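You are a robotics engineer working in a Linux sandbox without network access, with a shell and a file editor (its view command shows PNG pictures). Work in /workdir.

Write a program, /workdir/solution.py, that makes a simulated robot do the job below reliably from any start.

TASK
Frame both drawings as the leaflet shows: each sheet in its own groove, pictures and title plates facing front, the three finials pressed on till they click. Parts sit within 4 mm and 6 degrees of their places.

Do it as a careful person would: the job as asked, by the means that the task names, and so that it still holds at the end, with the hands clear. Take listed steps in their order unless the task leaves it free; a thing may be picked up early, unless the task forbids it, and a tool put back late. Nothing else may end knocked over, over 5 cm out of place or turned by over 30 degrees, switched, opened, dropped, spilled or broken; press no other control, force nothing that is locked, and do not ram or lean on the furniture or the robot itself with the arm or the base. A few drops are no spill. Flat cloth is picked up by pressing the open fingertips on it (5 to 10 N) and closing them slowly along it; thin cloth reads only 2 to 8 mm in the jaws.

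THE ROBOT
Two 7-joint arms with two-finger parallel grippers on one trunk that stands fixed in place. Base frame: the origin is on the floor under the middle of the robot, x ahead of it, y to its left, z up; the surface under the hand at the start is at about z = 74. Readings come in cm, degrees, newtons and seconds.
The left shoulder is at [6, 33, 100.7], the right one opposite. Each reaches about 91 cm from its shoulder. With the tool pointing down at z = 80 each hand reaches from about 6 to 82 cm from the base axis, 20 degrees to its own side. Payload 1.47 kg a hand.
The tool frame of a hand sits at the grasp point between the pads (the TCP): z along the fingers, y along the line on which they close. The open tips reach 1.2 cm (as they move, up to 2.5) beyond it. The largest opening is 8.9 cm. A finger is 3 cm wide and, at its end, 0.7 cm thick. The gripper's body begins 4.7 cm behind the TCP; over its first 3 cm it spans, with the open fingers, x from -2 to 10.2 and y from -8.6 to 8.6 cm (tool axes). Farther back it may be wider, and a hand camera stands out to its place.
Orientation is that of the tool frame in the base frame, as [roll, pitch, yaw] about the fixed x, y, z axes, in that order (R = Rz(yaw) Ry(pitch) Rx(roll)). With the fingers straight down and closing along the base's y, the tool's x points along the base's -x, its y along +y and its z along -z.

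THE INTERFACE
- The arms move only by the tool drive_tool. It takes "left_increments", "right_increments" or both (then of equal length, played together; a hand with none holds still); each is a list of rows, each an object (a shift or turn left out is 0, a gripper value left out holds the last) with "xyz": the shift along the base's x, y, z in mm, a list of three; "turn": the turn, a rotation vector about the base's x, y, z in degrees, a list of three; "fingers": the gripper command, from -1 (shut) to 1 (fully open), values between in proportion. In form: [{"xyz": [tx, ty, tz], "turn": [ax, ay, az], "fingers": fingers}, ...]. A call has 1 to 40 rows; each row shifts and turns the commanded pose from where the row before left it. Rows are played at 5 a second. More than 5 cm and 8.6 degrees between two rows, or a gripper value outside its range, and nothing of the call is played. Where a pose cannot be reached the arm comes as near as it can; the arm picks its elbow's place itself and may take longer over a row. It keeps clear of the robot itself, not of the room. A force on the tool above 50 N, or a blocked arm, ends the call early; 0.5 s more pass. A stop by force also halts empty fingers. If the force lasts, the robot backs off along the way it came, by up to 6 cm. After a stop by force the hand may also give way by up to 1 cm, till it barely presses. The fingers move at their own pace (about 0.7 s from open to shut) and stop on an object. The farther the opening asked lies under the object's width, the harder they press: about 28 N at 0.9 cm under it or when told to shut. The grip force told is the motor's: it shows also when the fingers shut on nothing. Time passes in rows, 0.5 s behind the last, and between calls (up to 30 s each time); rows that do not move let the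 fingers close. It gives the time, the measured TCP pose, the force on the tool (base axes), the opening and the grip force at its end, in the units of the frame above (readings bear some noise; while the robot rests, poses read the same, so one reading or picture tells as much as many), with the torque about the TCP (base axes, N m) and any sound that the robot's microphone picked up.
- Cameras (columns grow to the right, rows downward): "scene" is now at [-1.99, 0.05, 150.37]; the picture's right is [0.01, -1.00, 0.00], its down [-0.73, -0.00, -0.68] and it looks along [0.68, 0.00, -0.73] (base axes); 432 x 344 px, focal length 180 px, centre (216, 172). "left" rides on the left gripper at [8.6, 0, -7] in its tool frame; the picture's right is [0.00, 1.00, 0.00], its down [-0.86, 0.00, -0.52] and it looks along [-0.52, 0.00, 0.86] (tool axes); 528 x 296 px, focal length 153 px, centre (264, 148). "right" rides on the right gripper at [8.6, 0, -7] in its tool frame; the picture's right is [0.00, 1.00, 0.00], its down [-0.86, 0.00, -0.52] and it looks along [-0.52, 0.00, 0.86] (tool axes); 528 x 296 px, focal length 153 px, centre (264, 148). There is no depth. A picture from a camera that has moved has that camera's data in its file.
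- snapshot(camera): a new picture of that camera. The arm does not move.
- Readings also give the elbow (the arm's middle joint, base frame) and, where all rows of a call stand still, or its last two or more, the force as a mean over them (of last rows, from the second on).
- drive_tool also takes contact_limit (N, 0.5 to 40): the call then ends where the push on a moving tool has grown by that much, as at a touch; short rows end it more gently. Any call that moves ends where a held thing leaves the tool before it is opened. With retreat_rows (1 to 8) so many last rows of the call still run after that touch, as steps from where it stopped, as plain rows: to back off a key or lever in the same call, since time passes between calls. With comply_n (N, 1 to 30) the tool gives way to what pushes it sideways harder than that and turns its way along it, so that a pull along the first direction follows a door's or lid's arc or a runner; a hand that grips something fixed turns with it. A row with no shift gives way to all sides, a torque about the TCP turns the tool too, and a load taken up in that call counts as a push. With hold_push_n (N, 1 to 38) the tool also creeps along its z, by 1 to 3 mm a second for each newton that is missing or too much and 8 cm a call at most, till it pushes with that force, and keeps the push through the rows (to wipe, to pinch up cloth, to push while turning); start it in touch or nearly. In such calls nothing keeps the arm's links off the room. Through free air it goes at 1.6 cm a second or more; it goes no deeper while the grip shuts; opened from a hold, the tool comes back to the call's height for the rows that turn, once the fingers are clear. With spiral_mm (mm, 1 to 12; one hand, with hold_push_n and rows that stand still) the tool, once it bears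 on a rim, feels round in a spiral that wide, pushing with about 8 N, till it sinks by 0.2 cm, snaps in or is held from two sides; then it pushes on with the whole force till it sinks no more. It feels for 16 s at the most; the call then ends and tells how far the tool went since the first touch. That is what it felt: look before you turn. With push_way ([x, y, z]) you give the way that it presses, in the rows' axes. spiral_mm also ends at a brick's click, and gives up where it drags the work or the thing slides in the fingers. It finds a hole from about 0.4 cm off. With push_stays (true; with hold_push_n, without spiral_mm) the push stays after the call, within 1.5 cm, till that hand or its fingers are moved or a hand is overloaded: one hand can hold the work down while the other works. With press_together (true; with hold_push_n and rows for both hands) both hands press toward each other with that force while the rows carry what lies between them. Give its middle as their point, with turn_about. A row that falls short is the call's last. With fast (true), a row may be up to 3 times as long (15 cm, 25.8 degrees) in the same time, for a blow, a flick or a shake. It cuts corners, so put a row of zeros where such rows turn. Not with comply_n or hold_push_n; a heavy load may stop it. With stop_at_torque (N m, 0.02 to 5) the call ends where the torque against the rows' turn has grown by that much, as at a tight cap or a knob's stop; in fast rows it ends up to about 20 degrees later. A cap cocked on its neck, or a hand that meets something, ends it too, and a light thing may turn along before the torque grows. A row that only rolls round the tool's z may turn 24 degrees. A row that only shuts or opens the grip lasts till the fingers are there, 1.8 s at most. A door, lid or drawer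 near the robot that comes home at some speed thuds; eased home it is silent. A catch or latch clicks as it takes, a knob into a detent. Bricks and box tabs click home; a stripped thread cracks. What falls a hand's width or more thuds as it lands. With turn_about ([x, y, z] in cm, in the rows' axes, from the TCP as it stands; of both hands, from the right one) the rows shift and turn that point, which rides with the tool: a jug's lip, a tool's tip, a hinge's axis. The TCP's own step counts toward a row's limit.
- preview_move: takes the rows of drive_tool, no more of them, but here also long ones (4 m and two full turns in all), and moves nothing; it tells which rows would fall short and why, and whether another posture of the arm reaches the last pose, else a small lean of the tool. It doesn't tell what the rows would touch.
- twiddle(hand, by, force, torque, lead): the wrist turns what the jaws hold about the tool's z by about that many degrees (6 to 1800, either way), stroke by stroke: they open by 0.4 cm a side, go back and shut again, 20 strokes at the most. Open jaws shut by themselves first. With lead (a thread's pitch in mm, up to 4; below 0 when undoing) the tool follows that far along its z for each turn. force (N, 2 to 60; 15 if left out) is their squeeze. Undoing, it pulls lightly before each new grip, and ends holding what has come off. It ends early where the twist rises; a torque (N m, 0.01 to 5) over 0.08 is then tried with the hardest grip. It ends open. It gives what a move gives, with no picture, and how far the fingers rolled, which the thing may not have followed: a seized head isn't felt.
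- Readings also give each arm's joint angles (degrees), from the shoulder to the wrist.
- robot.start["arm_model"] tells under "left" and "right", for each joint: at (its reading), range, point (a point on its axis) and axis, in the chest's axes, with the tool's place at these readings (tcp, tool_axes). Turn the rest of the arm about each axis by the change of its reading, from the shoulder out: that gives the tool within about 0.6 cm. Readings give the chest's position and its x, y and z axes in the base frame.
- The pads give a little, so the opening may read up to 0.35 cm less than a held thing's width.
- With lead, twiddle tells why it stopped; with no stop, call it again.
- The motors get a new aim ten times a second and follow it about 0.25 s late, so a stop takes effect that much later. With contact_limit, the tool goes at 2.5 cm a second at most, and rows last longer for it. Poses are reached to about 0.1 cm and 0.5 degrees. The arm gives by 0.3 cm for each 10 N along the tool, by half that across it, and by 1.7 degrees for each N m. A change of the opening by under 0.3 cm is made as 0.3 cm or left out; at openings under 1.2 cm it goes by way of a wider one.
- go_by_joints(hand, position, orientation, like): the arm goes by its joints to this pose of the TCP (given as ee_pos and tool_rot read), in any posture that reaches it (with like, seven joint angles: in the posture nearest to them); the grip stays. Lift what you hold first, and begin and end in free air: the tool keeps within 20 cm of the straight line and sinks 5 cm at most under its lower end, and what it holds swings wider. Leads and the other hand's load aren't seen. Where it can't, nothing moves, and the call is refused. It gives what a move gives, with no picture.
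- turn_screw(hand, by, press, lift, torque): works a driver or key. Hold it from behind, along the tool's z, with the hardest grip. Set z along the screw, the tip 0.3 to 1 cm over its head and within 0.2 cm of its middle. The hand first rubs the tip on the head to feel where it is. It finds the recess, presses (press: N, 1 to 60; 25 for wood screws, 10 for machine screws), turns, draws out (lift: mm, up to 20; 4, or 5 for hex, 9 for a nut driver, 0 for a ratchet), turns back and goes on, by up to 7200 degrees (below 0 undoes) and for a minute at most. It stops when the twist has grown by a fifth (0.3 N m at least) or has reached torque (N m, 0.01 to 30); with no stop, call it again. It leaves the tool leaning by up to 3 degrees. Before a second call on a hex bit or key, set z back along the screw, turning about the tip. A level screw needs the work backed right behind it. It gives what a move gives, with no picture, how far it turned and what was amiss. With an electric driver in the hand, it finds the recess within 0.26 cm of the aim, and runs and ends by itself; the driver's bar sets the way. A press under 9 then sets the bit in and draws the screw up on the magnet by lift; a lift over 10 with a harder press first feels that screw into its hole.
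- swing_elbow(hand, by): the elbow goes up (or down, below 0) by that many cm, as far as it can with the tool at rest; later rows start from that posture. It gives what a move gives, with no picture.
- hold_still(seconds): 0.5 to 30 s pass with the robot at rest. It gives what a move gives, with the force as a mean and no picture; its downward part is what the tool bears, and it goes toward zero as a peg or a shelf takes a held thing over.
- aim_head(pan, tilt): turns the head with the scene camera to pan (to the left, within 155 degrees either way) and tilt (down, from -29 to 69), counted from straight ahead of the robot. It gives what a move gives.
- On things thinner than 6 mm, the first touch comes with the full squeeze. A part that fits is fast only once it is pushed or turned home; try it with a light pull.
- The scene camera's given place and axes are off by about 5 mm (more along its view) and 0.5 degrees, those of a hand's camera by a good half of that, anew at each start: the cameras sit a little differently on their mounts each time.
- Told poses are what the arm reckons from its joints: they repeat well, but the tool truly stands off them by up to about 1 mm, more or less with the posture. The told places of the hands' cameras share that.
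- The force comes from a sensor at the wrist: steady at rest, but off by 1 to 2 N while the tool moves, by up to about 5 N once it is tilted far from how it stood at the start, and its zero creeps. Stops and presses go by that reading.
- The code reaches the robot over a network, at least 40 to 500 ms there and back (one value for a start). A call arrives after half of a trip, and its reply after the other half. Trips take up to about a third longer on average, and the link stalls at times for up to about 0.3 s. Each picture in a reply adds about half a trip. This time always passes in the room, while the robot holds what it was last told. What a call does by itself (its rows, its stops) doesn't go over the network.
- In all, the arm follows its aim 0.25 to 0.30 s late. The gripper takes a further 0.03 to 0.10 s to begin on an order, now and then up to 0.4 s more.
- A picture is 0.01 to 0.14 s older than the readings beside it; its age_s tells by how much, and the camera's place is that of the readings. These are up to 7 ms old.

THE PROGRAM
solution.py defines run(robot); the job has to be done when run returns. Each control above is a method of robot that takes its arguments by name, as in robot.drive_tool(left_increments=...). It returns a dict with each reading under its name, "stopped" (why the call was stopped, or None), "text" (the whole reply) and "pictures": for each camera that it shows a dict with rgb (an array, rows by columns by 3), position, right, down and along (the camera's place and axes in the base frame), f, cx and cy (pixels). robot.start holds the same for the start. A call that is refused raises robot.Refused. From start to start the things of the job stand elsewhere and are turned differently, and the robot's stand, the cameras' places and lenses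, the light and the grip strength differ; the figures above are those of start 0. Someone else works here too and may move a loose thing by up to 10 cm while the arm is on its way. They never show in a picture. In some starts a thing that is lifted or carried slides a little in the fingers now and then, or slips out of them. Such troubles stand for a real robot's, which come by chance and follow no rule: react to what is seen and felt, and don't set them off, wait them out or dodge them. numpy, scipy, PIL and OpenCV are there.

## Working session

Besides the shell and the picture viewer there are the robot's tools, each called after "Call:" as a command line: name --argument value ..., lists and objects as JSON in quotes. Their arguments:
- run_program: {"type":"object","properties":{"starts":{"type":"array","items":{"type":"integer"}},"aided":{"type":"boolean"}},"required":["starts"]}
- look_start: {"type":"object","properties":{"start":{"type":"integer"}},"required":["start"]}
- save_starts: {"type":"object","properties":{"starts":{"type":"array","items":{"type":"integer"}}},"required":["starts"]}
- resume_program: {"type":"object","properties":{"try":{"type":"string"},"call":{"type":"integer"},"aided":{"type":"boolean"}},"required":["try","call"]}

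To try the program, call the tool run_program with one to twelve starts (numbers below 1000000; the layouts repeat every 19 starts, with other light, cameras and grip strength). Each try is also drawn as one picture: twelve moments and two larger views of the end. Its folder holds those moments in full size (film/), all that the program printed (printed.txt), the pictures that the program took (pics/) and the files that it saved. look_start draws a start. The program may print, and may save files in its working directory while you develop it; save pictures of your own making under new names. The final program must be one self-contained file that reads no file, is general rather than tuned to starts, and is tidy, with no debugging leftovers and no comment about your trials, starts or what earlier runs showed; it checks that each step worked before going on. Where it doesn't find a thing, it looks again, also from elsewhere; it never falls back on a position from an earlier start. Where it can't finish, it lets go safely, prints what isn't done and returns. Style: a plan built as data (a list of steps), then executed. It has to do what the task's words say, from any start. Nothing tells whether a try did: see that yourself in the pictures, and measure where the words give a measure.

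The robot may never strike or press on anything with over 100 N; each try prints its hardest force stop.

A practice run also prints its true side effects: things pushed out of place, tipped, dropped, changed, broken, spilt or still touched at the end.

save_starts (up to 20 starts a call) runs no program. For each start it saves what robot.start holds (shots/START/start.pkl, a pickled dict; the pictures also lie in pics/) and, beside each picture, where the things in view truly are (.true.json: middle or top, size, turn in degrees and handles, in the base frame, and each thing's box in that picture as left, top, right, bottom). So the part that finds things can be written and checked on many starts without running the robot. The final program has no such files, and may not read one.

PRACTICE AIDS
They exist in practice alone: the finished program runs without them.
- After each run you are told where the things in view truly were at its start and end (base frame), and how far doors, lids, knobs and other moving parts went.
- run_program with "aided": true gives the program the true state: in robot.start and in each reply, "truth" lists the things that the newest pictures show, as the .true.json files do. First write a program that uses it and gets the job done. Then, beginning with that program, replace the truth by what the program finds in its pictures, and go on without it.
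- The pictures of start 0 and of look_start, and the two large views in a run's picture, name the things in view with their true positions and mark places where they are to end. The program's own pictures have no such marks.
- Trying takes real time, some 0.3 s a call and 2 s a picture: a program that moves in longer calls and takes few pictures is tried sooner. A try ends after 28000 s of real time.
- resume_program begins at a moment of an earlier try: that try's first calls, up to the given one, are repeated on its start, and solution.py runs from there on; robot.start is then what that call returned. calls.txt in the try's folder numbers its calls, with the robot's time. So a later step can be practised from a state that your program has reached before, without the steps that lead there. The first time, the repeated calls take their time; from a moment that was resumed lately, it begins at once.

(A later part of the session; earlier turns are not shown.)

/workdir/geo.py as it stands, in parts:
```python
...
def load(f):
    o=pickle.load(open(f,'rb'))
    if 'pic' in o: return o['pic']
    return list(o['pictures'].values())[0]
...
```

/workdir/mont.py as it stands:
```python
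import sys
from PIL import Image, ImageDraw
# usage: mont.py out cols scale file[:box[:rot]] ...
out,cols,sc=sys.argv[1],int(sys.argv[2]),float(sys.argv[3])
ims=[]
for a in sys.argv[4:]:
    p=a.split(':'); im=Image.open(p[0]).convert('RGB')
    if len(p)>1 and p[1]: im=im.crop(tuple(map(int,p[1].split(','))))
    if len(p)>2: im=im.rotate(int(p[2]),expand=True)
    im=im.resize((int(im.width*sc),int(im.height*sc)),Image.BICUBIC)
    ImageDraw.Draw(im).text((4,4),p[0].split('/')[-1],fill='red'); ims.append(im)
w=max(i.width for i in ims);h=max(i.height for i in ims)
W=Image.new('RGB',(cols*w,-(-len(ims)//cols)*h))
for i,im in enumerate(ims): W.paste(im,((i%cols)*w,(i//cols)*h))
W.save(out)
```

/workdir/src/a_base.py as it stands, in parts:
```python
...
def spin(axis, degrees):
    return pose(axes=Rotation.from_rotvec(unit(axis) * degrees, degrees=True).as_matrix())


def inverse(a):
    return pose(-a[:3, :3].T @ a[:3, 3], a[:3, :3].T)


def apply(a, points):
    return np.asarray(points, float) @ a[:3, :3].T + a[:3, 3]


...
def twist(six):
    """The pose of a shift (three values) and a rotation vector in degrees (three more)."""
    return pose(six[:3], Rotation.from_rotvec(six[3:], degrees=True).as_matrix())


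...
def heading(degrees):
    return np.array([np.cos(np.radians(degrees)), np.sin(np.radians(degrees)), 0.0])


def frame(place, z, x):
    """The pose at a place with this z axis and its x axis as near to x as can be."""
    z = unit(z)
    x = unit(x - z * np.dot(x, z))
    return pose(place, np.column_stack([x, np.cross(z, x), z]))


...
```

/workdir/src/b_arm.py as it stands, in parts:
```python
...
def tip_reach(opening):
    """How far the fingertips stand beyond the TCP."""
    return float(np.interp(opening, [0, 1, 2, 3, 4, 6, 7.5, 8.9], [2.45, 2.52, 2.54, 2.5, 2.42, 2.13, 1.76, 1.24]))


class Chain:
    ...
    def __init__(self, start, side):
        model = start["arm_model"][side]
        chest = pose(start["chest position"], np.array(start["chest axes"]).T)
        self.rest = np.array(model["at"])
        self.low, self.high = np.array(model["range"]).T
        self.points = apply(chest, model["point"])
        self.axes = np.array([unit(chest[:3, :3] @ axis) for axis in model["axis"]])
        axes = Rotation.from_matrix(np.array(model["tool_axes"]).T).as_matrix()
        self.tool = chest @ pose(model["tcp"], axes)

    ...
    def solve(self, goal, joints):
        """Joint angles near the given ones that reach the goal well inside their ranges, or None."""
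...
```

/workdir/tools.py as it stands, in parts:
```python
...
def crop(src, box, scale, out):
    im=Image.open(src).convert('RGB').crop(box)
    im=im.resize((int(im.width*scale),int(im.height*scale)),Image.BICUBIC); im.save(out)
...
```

View /workdir/tmp/m.png

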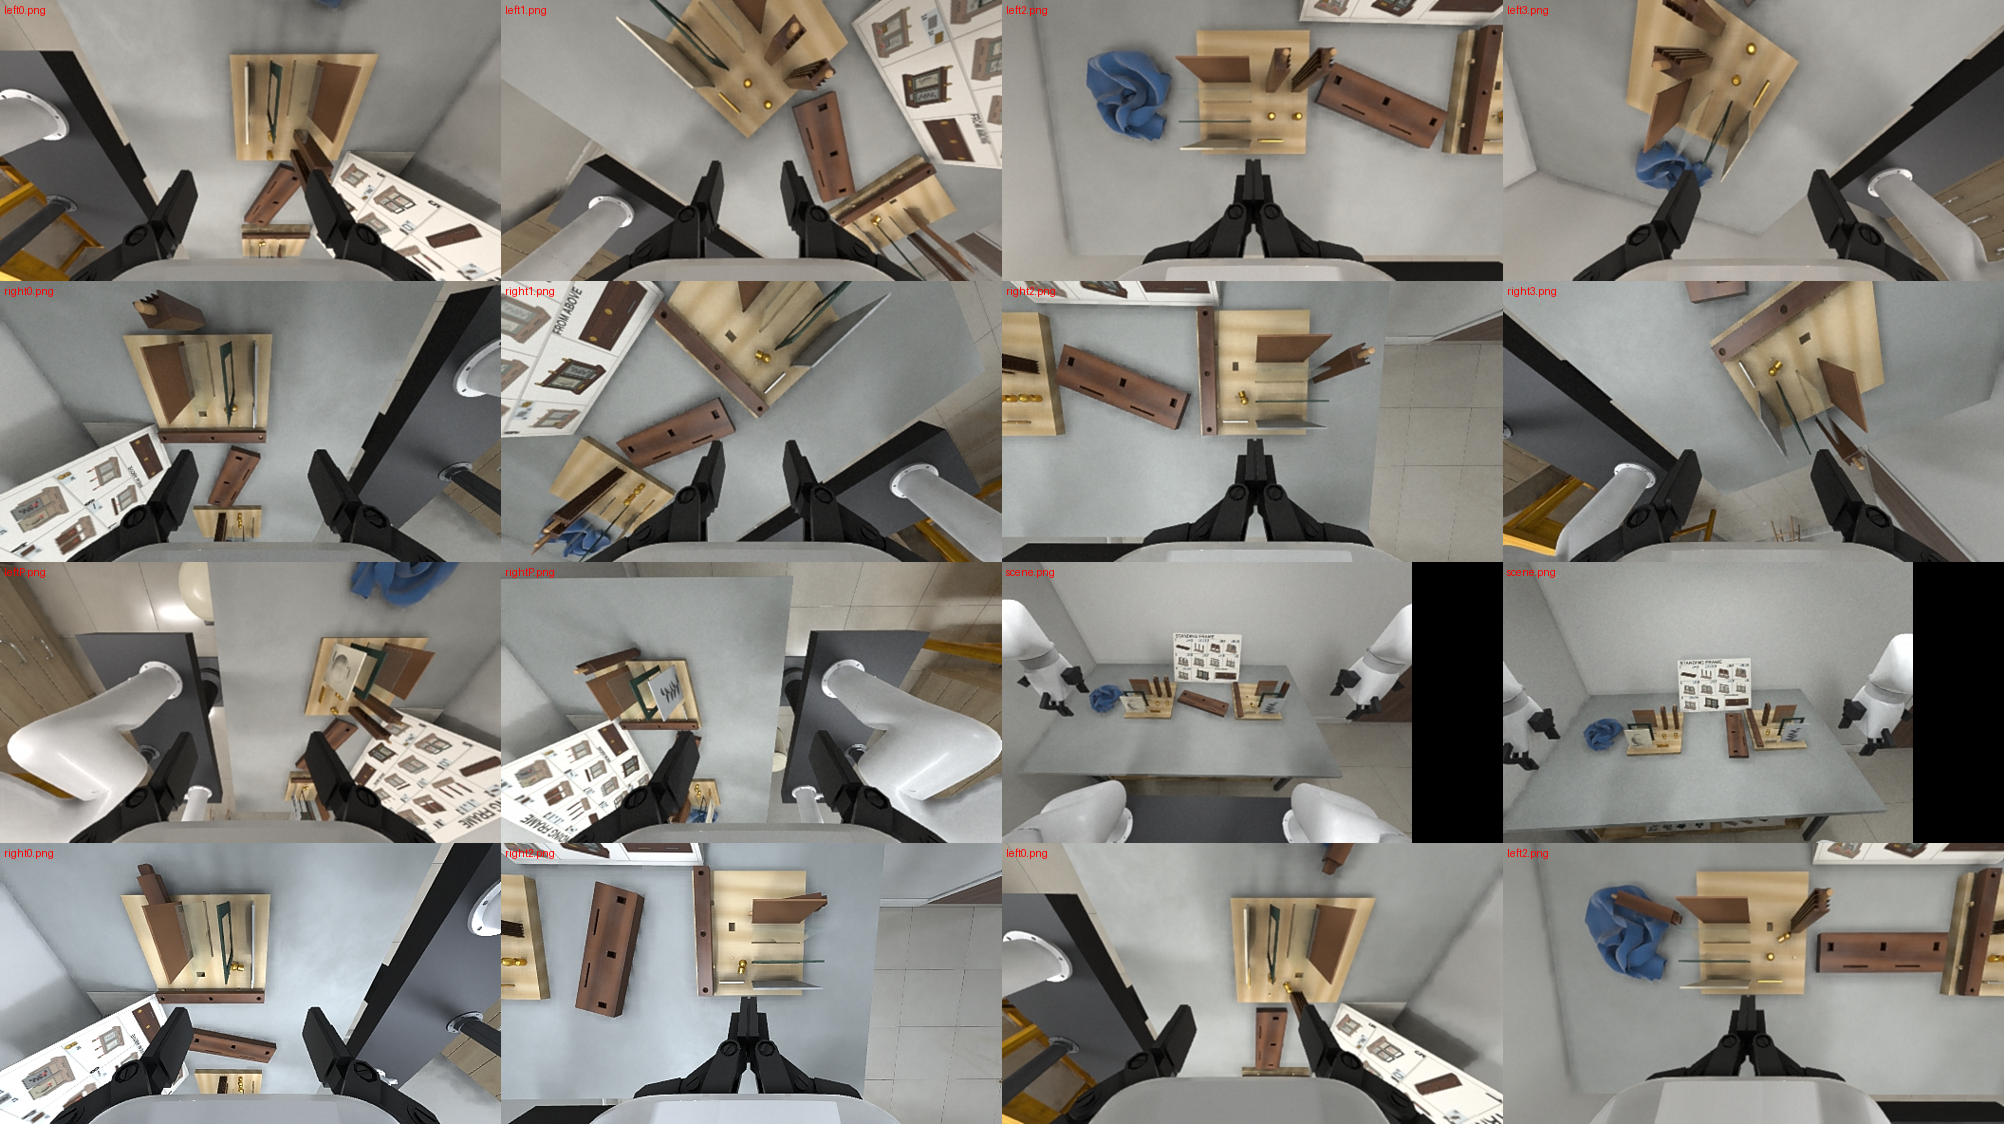

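```bash
cd /workdir/runs/012_start2; python ../../mont.py ../../tmp/m.png 5 3.2 fin1a.png:204,110,324,230 fin1b.png:204,110,324,230 fin-1c.png:204,110,324,230 fin-1d.png:204,100,324,220 fin0e.png:204,100,324,220 platelefta.png:204,90,324,210 plateleftb.png:204,110,324,230 plateleftc.png:204,110,324,230 rail1.png:204,110,324,230 ../013_start6/left2.png:240,90,360,210 ../013_start6/left1.png:220,40,340,160 ../013_start6/left0.png:120,150,240,270 ../013_start6/left2.png:204,150,324,270 ../013_start6/right2.png:190,20,310,140 ../013_start6/right1.png:160,20,280,140
```

```text
(no output)
```

View /workdir/tmp/m.png

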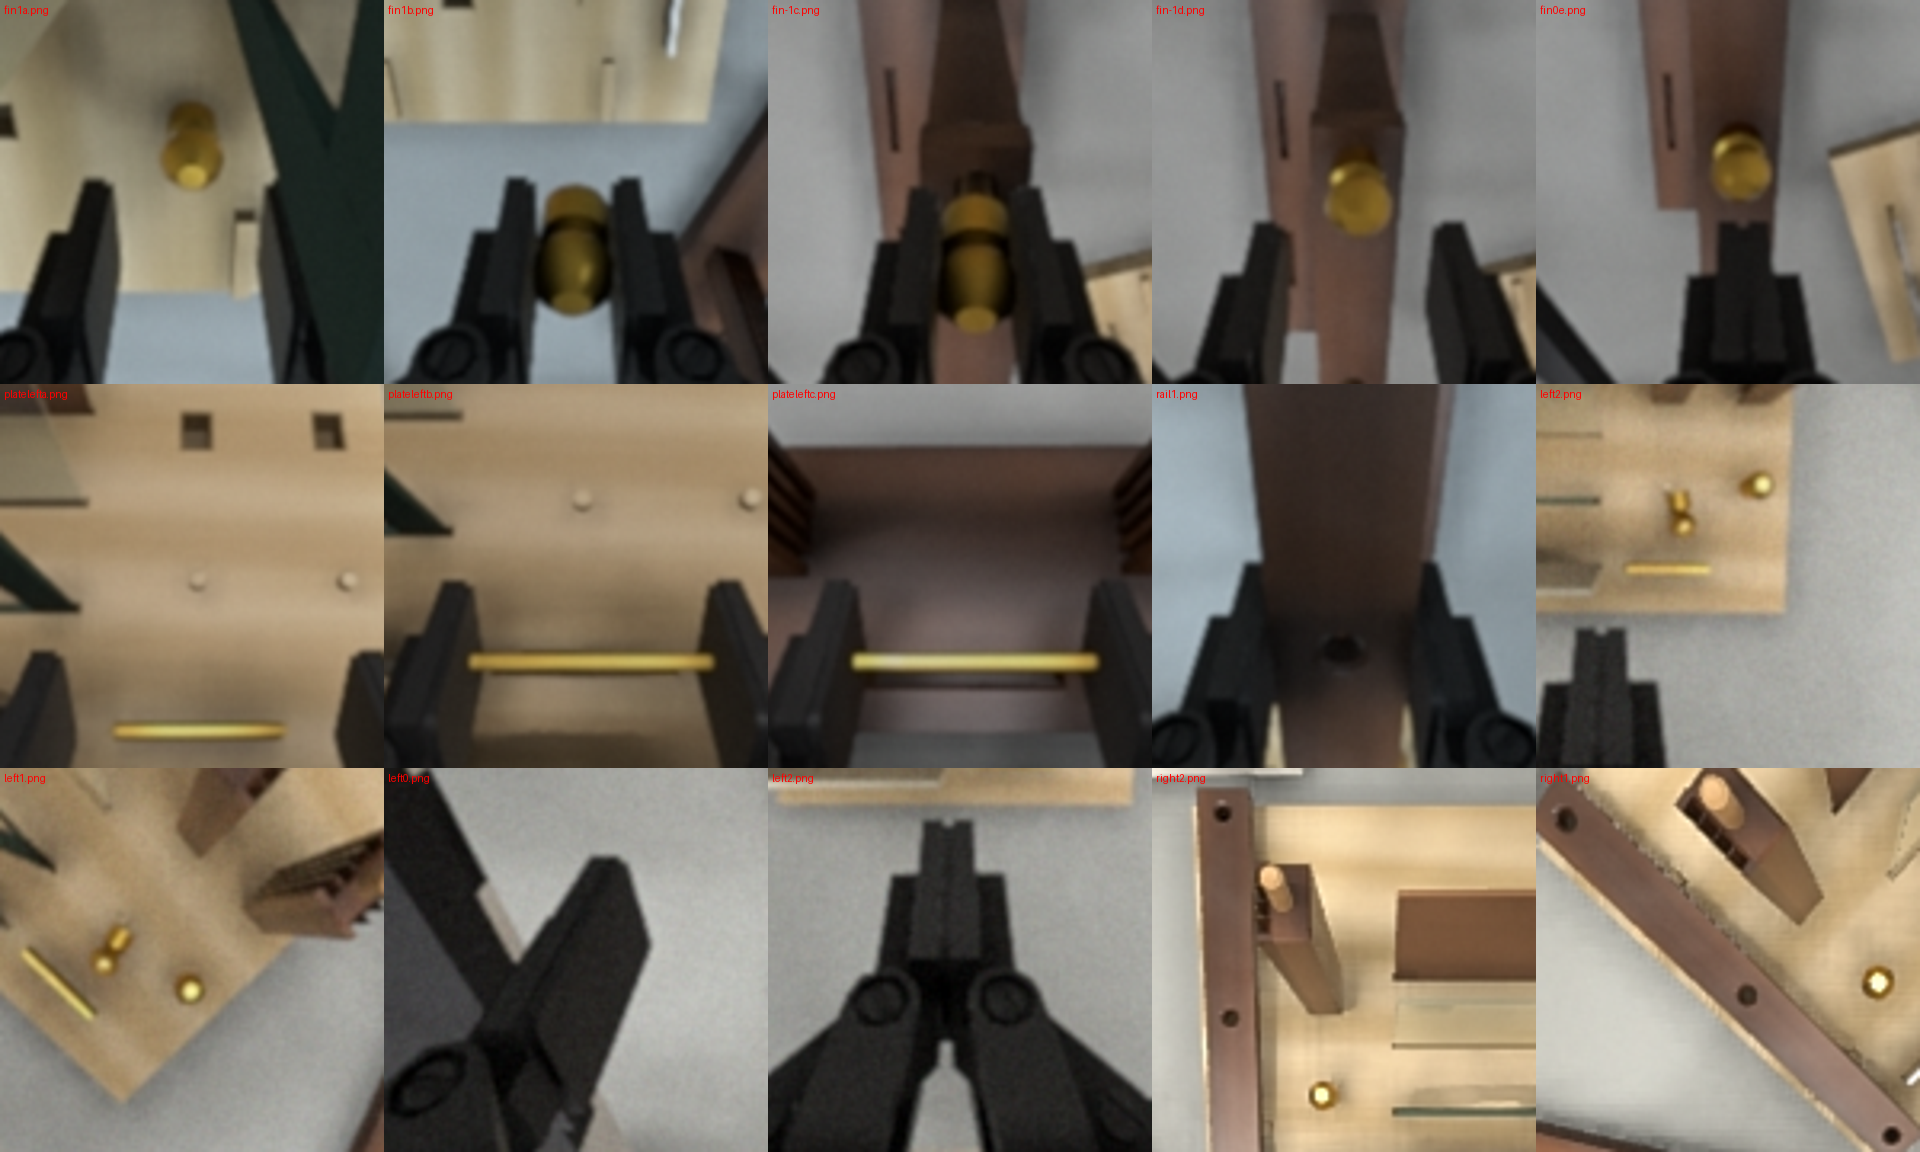

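```bash
cd /workdir; cat > src/c_shapes.py <<'E'


# ---------------------------------------------------------------------------- shapes

class Solid:
    """A convex lump. Each edge is a row of its two ends and the normals of its two faces."""

    def __init__(self, corners):
        self.corners = np.array(corners, float)
        hull = ConvexHull(self.corners)
        normals = hull.equations[:, :3]
        self.planes = np.unique(hull.equations.round(5), axis=0)
        self.volume = hull.volume
        self.edges = np.array([[*self.corners[np.delete(hull.simplices[face], k)], normals[face], normals[other]]
                               for face, others in enumerate(hull.neighbors) for k, other in enumerate(others)
                               if face < other and normals[face] @ normals[other] < 0.9999])

    def distance(self, points):
        """Roughly how far points lie outside; below zero inside."""
        return (points @ self.planes[:, :3].T + self.planes[:, 3]).max(axis=-1)

    def hides(self, eye, points):
        """Which points lie behind or inside it, seen from the eye."""
        at_eye = self.planes[:, :3] @ eye + self.planes[:, 3] + 0.02
        at_point = points @ self.planes[:, :3].T + self.planes[:, 3] + 0.02
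        with np.errstate(divide="ignore", invalid="ignore"):
            crossing = at_eye / (at_eye - at_point)
        enters = np.where(at_point < at_eye, crossing, 0.0).max(axis=1)
        leaves = np.where(at_point > at_eye, crossing, 1.0).min(axis=1)
        return (enters < leaves) & ~((at_eye > 0) & (at_point > 0)).any(axis=1)


def corners(xs, ys, zs):
    return np.array(list(itertools.product(xs, ys, zs)), float)


def box(width, depth, bottom, top, x=0.0, y=0.0):
    return Solid(corners((x - width / 2, x + width / 2), (y - depth / 2, y + depth / 2), (bottom, top)))


def circle(x, y, z, radius, count=12):
    return np.array([(x, y, z) + radius * heading(360 * i / count) for i in range(count)])


def oblong(x, y, z, width, depth):
    return np.array([(x + i * width / 2, y + j * depth / 2, z) for i, j in ((-1, -1), (1, -1), (1, 1), (-1, 1))])


def turned(*rings):
    """A round solid about z, from rings given as (height, radius)."""
    return Solid(np.vstack([circle(0, 0, z, radius, 16) for z, radius in rings]))


class Shape:
    """Solids, each with the name of its colour, and the rims of the holes in their top faces."""

    def __init__(self, *pieces, holes=()):
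        self.colours, self.solids = zip(*pieces)
        rims = [[a, b, Z, Z] for hole in holes for a, b in zip(hole, np.roll(hole, 1, axis=0))]
        self.edges = np.vstack([solid.edges for solid in self.solids] + [np.reshape(rims, (-1, 4, 3))])
        self.corners = np.vstack([solid.corners for solid in self.solids])
        self.low, self.high = self.corners.min(axis=0), self.corners.max(axis=0)
        self.middle = (self.low + self.high) / 2
        self.radius = np.linalg.norm(self.high - self.low) / 2

    def distance(self, points):
        return np.min([solid.distance(points) for solid in self.solids], axis=0)


TABLE = 74.0
POST_PITCH, POST_LINE, POST_HEIGHT, PIN_HEIGHT = 12.1, 1.33, 13.6, 2.1
SHEET_WIDTH, SHEET_HEIGHT, SHEET_THICKNESS, GROOVE_PITCH = 10.8, 13.5, 0.3, 0.62
PLATE_LINE, RAIL_THICKNESS = -3.05, 1.2

# Each shape has its origin where it bears on what carries it; its front is its -y side.
PLINTH = Shape(("walnut", box(29.0, 9.2, -2.4, 0)),
               holes=[oblong(i * POST_PITCH, POST_LINE, 0, 1.4, 2.0) for i in (-1, 0, 1)]
               + [oblong(i * POST_PITCH / 2, PLATE_LINE, 0, 5.8, 0.45) for i in (-1, 1)])
POST = Shape(("walnut", box(2.2, 3.0, 0, POST_HEIGHT)), ("walnut", box(1.2, 1.8, -1.5, 0)),
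             ("beech", turned((POST_HEIGHT, 0.4), (POST_HEIGHT + PIN_HEIGHT, 0.4))))
RAIL = Shape(("walnut", box(27.2, 3.2, 0, RAIL_THICKNESS)),
             holes=[circle(i * POST_PITCH, 0, RAIL_THICKNESS, 0.5) for i in (-1, 0, 1)])
FINIAL = Shape(("gold", turned((0, 0.85), (1.15, 0.85))),
               ("gold", turned((1.2, 0.55), (1.55, 0.85), (2.05, 0.98), (2.55, 0.85), (3.0, 0.45))))


def sheet(colour):
    return Shape((colour, box(SHEET_WIDTH, SHEET_THICKNESS, 0, SHEET_HEIGHT)))


def window_mount(border=1.6):
    inner = SHEET_WIDTH - 2 * border
    sides = [box(border, SHEET_THICKNESS, 0, SHEET_HEIGHT, x=i * (SHEET_WIDTH - border) / 2) for i in (-1, 1)]
    bars = [box(inner, SHEET_THICKNESS, z, z + border) for z in (0, SHEET_HEIGHT - border)]
    return Shape(*[("green", solid) for solid in sides + bars])


def title_plate(colour):
    return Shape((colour, box(5.6, 0.3, -1.0, 1.8)))


SHEET_SLOTS = {"drawing": -10.5, "mount": -6.0, "pane": -1.5, "backing": 3.0}


def rack(sign):
    slots = [oblong(x, 6 * sign, 0, 0.4, 11.0) for x in SHEET_SLOTS.values()]
    return Shape(("beech", box(28.0, 25.0, -1.8, 0)), holes=slots)


def gripper(opening):
    """The fingers, their links, the body and the camera, in the tool's frame."""
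    half, tip = opening / 2, tip_reach(opening)
    solids = []
    for side in (-1, 1):
        solids += [Solid(corners((-1.5, 1.5), (side * half, side * (half + 0.7)), (tip - 3.7, tip))),
                   Solid(corners((-1.5, 1.5), (side * half, side * (half + 1.35)), (tip - 3.7, tip - 1.3))),
                   Solid(np.vstack([corners((-1.5, 1.5), (side * half, side * (half + 2.0)), (tip - 3.5,)),
                                    corners((-1.5, 1.5), (side * 0.3, side * (half / 2 + 5.9)), (-4.7, -6.0))]))]
    solids += [Solid(np.vstack([corners((-2.3, 2.3), (-4.5, 4.5), (-4.7,)), corners((-3.3, 3.3), (-5.2, 5.2), (-7, -14))])),
               box(2.5, 3.8, -14, -8.5, x=-4.25), box(3.0, 3.0, -10, -6.4, x=9.6), box(8.0, 3.0, -12, -9, x=6)]
    return Shape(*[("black", solid) for solid in solids])


class Body:
    """A thing of the job. Its place is kept relative to what carries it: another body, a hand or nothing."""

    def __init__(self, name, shape, place=None, carrier=None):
        self.name, self.shape, self.place, self.carrier = name, shape, place, carrier

    @property
    def known(self):
        return self.place is not None

    @property
    def pose(self):
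        return self.place if self.carrier is None else self.carrier.pose @ self.place

    @property
    def middle(self):
        return apply(self.pose, self.shape.middle)

    def put(self, at, carrier):
        self.place, self.carrier = at if carrier is None else inverse(carrier.pose) @ at, carrier
E
cat > src/d_sight.py <<'E'


# ---------------------------------------------------------------------------- fitting edges to pictures

Placed = namedtuple("Placed", "shape pose")
Probes = namedtuple("Probes", "points pixels normals lengths peaks weights")
Fit = namedtuple("Fit", "pose support share matches")


class Camera:
    """What has been learnt of a camera: how it truly sits on its mount, and its colour cast."""

    def __init__(self, name):
        self.name, self.offset, self.white = name, np.eye(4), None


class View:
    """One picture, with the robot's own parts as they stood in it."""

    def __init__(self, camera, picture, screens):
        self.camera, self.screens = camera, screens
        self.rgb = picture["rgb"].astype(np.float32)
        axes = np.column_stack([picture[key] for key in ("right", "down", "along")])
        self.told = pose(picture["position"], Rotation.from_matrix(axes).as_matrix())
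        self.focal, self.centre = picture["f"], np.array([picture["cx"], picture["cy"]])
        self.size = np.array(self.rgb.shape[1::-1])

    @property
    def pose(self):
        return self.told @ self.camera.offset

    def project(self, points, at=None):
        """Pixels and depths of points in the base frame."""
        local = apply(inverse(self.pose if at is None else at), points)
        depth = np.maximum(local[..., 2], 0.5)
        return self.centre + self.focal * local[..., :2] / depth[..., None], local[..., 2]

    def shows(self, pixels, depth, margin=2):
        return (depth > 1.0) & ((pixels > margin) & (pixels < self.size - margin)).all(axis=-1)

    def sample(self, image, pixels):
        where = (pixels - 0.5).astype(np.float32).reshape(-1, pixels.shape[-2], 2)
        values = cv2.remap(image, where, None, cv2.INTER_CUBIC, borderMode=cv2.BORDER_REPLICATE)
        return values.reshape(pixels.shape[:-1] + image.shape[2:])

    def hidden(self, points, things):
        """Which points are screened by the robot or by these placed shapes."""
        eye = self.pose[:3, 3]
        rays = points - eye
        rays /= np.linalg.norm(rays, axis=1, keepdims=True)
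        result = np.zeros(len(points), bool)
        for shape, at in list(things) + self.screens:
            to_middle = apply(at, shape.middle) - eye
            near = np.flatnonzero(to_middle @ to_middle - (rays @ to_middle) ** 2 < shape.radius ** 2)
            if len(near):
                back = inverse(at)
                local_eye, local = apply(back, eye), apply(back, points[near])
                for colour, solid in zip(shape.colours, shape.solids):
                    if colour != "glass" and solid.distance(local_eye) > 0:
                        result[near] |= solid.hides(local_eye, local)
        return result

    def slope(self, points, normals, about, at=None):
        """Pixels by which edge points move along their normals for each cm and degree of a twist of frame `about`."""
        at = self.pose if at is None else at
        local = apply(inverse(at), points)
        tilt = -(normals * local[:, :2]).sum(axis=1) / local[:, 2]
        way = (np.column_stack([normals, tilt]) * self.focal / local[:, 2:]) @ at[:3, :3].T
        return np.hstack([way @ about[:3, :3], np.radians(np.cross(points - about[:3, 3], way)) @ about[:3, :3]])

    def probe(self, things, others, reach):
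        """Cuts the visible edges of placed shapes into short pieces and finds the colour steps across each."""
        edges = np.vstack([np.concatenate([apply(at, shape.edges[:, :2]), shape.edges[:, 2:] @ at[:3, :3].T], axis=1)
                           for shape, at in things])
        facing = np.einsum("nkj,nj->nk", edges[:, 2:], self.pose[:3, 3] - edges[:, 0]) > 0
        bend = (edges[:, 2] * edges[:, 3]).sum(axis=1)
        rounded = (bend > 0.6) & (bend < 0.99995)
        ends = edges[np.where(rounded, facing.sum(axis=1) == 1, facing.any(axis=1)), :2]
        pixels, depth = self.project(ends)
        spans = np.minimum(np.linalg.norm(pixels[:, 1] - pixels[:, 0], axis=1), 400)
        counts = np.where((depth.max(axis=1) > 1) & (spans > 0.5), np.ceil(spans / 7), 0).astype(int)
        edge = np.repeat(np.arange(len(ends)), counts)
        piece = np.arange(len(edge)) - np.repeat(np.cumsum(counts) - counts, counts)
        shares = (piece[:, None] + np.linspace(0.1, 0.9, 5)) / counts[edge, None]
        points = ends[edge, :1] + shares[..., None] * (ends[edge, 1:] - ends[edge, :1])
        pixels, depth = self.project(points)
        keep = self.shows(pixels, depth).all(axis=1)
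        keep[keep] = ~self.hidden(points[keep, ::2].reshape(-1, 3), things + others).reshape(-1, 3).any(axis=1)
        if not keep.any():
            return None
        points, pixels = points[keep, 2], pixels[keep]
        along = pixels[:, -1] - pixels[:, 0]
        lengths = np.linalg.norm(along, axis=1) + 1e-6
        normals = along[:, ::-1] * (-1, 1) / lengths[:, None]
        offsets = np.arange(-reach - 1.5, reach + 1.6, 0.5)
        profile = self.sample(self.rgb, pixels[:, None] + offsets[:, None, None] * normals[:, None, None]).mean(axis=2)
        step = np.linalg.norm(profile[:, 2:] - profile[:, :-2], axis=2)
        before, here, after = step[:, :-2], step[:, 1:-1], step[:, 2:]
        strength = np.where((here > before) & (here >= after), here, 0)
        places = offsets[2:-2] + 0.25 * (after - before) / np.maximum(2 * here - before - after, 1e-3)
        best = np.argsort(-strength, axis=1)[:, :4]
        strength = np.take_along_axis(strength, best, axis=1)
        weights = strength ** 2 / (strength ** 2 + 6.0 ** 2) * np.sqrt(strength / (strength[:, :1] + 1e-6))
        return Probes(points, pixels[:, 2], normals, np.minimum(lengths / 5.6, 1.5),
                      np.take_along_axis(places, best, axis=1), weights)


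def agreement(offsets, peaks, weights, blur):
    """How well each probe, moved by its offset, meets each of its colour steps."""
    return weights * np.exp(-0.5 * ((offsets[..., None] - peaks) / blur) ** 2)


def settle(slope, peaks, weights, lengths, start, prior, blurs):
    """Moves the unknowns (in units of their spread) till the probes lie on the steps nearest to them."""
    x, rows = start, np.arange(len(peaks))
    for blur in blurs:
        met = agreement(slope @ x, peaks, weights, blur)
        nearest = met.argmax(axis=1)
        weight = lengths * met[rows, nearest] / max(blur, 0.7) ** 2
        x = np.linalg.solve((slope.T * weight) @ slope + np.eye(len(x)), slope.T @ (weight * peaks[rows, nearest]) - prior)
    return x


def fit_edges(pieces, start, spread, views, others, about=None):
    """The pose near `start` at which the edges of the pieces (shapes placed in its frame) match the views.

    `spread` holds the likely error along and about each axis of the frame `about`.
    """
    about = start if about is None else about
    spread, total, random = np.array(spread, float), np.zeros(6), np.random.default_rng(0)
    extent = max(np.linalg.norm(apply(start @ at, shape.middle) - about[:3, 3]) + shape.radius for shape, at in pieces)
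    doubt = spread[:3].max() + np.radians(spread[3:].max()) * extent / 2
    for stage in range(3):
        at = about @ twist(total * spread) @ inverse(about) @ start
        things = [Placed(shape, at @ local) for shape, local in pieces]
        found = []
        for view in views:
            scale = view.focal / max(np.linalg.norm(view.pose[:3, 3] - about[:3, 3]), 8.0)
            probes = view.probe(things, others, np.clip(2.5 * doubt * scale, 3, 24) if stage == 0 else 3)
            if probes is not None:
                found.append((view, probes))
        if not found:
            return Fit(start, 0.0, 0.0, [])
        slope = np.vstack([view.slope(p.points, p.normals, about) for view, p in found]) * spread
        peaks, weights, lengths = (np.concatenate([getattr(p, key) for _, p in found]) for key in ("peaks", "weights", "lengths"))
        starts = [np.zeros(6)]
        if stage == 0:
            tries = random.normal(size=(1500, 6))
            blur = np.clip(0.4 * np.median(np.linalg.norm(slope, axis=1)), 0.8, 3.0)
            scores = agreement(tries @ slope.T, peaks, weights, blur).max(axis=2) @ lengths
            starts += list(tries[np.argsort(-scores)[:12]])
        blurs = (blur, blur, 0.7 * blur + 0.2, 1.0, 0.8, 0.8) if stage == 0 else (1.0, 0.8, 0.6, 0.6)
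        ends = [settle(slope, peaks, weights, lengths, x, total, blurs) for x in starts]
        step = max(ends, key=lambda x: agreement(slope @ x, peaks, weights, 0.7).max(axis=1) @ lengths - 0.3 * x @ x)
        total = total + step
    matches, support = [], 0.0
    for view, p in found:
        met = agreement(view.slope(p.points, p.normals, about) * spread @ step, p.peaks, p.weights, 0.7)
        offsets = p.peaks[np.arange(len(met)), met.argmax(axis=1)]
        weight = met.max(axis=1) * p.lengths
        matches.append((view, apply(inverse(at), p.points), p.pixels + offsets[:, None] * p.normals, p.normals, weight))
        support += weight.sum()
    return Fit(about @ twist(total * spread) @ inverse(about) @ start, support, support / lengths.sum(), matches)
E
cat > dv.py <<'E'
# offline development helpers
import glob,pickle,json,sys,time
src=''.join(open(f).read() for f in sorted(glob.glob('/workdir/src/[a-z]_*.py')))
exec(compile(src,'all','exec'),globals())
from PIL import Image, ImageDraw
np.set_printoptions(precision=2,suppress=True,linewidth=200)
def rundir(s): return f'/workdir/runs/{"013" if s<10 else "014"}_start{s}'
def toolpose(last,side): return pose(last[side+'_ee_pos'],Rotation.from_euler('xyz',last[side+'_tool_rot'],degrees=True).as_matrix())
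def loadview(f,cam):
    o=pickle.load(open(f,'rb')); last=o['last']
    scr=[Placed(gripper(last[s+'_opening']),toolpose(last,s)) for s in('left','right')]
    v=View(cam,o['pic'],scr); v.last=last; v.truth=o['truth']; v.file=f
    return v
def overlay(v,things,others=(),crop=None,sc=3,col='lime',at=None,label=None):
    l,t,r,b=crop or (0,0,*v.size)
    im=Image.fromarray(v.rgb.astype(np.uint8)).crop((l,t,r,b)).resize((int((r-l)*sc),int((b-t)*sc)),Image.BICUBIC); D=ImageDraw.Draw(im)
    for th in things:
        p=v.probe([th],[x for x in things if x is not th]+list(others),2)
        if p is None: continue
        for px,n,ln in zip(p.pixels,p.normals,p.lengths):
            d=n[::-1]*(-1,1)*ln*2.2; a=(px-d-(l,t))*sc; e=(px+d-(l,t))*sc
            D.line([*a,*e],fill=col)
    if label: D.text((3,3),label,fill='red')
    return im
def side(ims,out='/workdir/tmp/m.png',cols=None):
    cols=cols or len(ims)
    w=max(i.width for i in ims);h=max(i.height for i in ims)
    W=Image.new('RGB',(cols*w,-(-len(ims)//cols)*h))
    for i,im in enumerate(ims): W.paste(im,((i%cols)*w,(i//cols)*h))
    W.save(out)
def truths(s):
    T={}
    for f in glob.glob(rundir(s)+'/*.pkl'):
        for t in pickle.load(open(f,'rb'))['truth']: T[(t['name'],tuple(t['centre']))]=t
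    return list(T.values())
def true_rack(T,sign):
    t=[t for t in T if ('pot s' if sign>0 else 'leaf s') in t['name']][0]; b=[t for t in T if 'backing' in t['name'] and t['centre'][1]*sign>0][0]
    R=spin(Z,t['yaw']+90); return pose(np.array(t['centre'][:2]+[75.8])-apply(R,[-10.5,6*sign,0]),R[:3,:3])
def true_plinth(T):
    t=[t for t in T if 'plinth' in t['name']][0]; return pose(t['centre'][:2]+[76.4])@spin(Z,t['yaw'])
E
cat > t/o1.py <<'E'
from dv import *
ims=[]
for s,n in[(6,'left0'),(6,'left1'),(6,'left2'),(2,'right0')]:
    v=loadview(f'{rundir(s)}/{n}.pkl',Camera('x')); g=v.screens[0 if 'left' in n else 1]; v.screens=[]
    ims.append(overlay(v,[g],crop=(100,150,430,296),sc=3))
side(ims,cols=2)
E
PYTHONPATH=. python t/o1.py
```

```text
Traceback (most recent call last):
  File "/workdir/t/o1.py", line 1, in <module>
    from dv import *
  File "/workdir/dv.py", line 4, in <module>
    exec(compile(src,'all','exec'),globals())
    ~~~~^^^^^^^^^^^^^^^^^^^^^^^^^^^^^^^^^^^^^
  File "all", line 8, in <module>
    def toolpose(last,side): return pose(last[side+'_ee_pos'],Rotation.from_euler('xyz',last[side+'_tool_rot'],degrees=True).as_matrix())
    ^^^^^^^^^^
ModuleNotFoundError: No module named 'cv2'
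```

View /workdir/tmp/m.png

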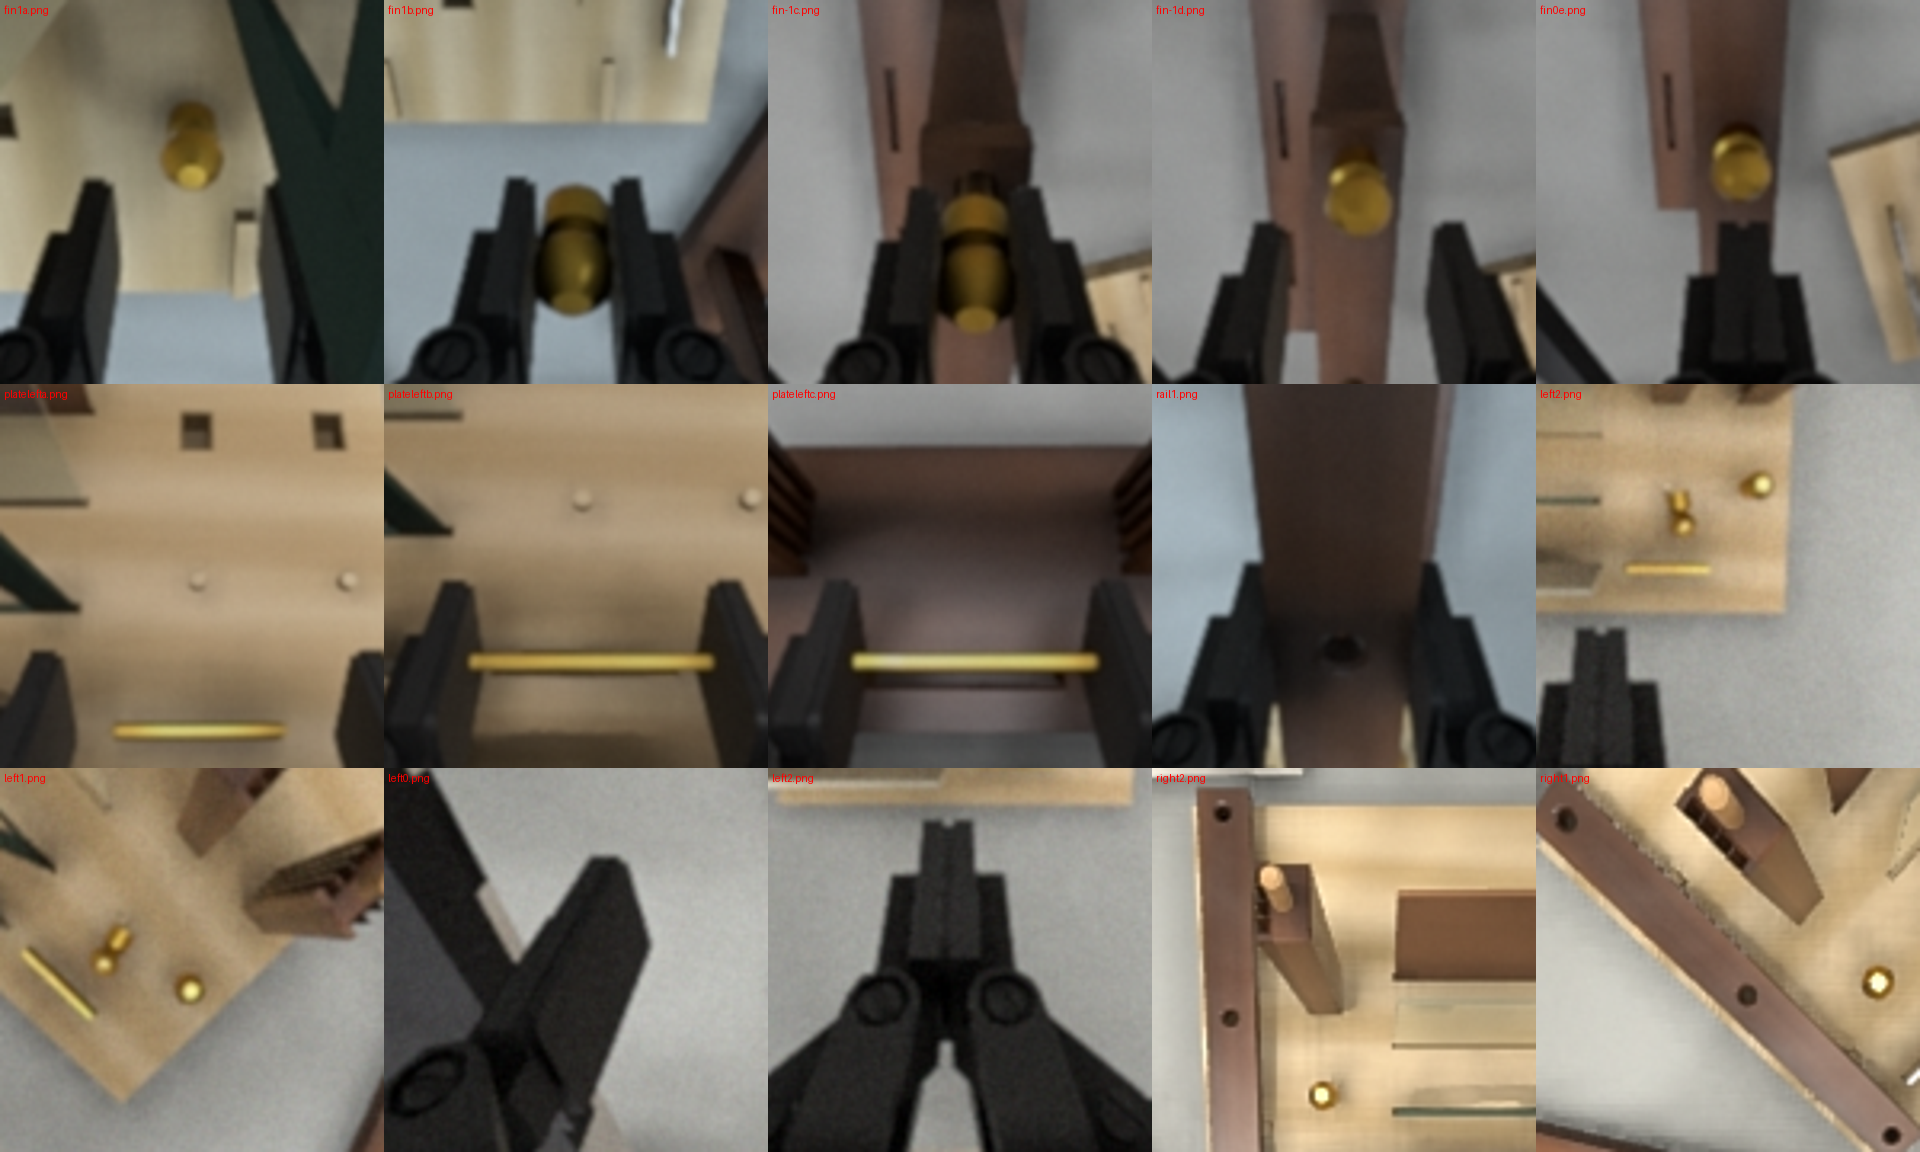

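```bash
cd /workdir; cat > py <<'E'
#!/bin/bash
PYTHONPATH=/workdir:$PYTHONPATH OMP_NUM_THREADS=1 OPENBLAS_NUM_THREADS=1 exec python "$@"
E
chmod +x py; rm tmp/m.png; ./py t/o1.py
```

```text
(no output)
```

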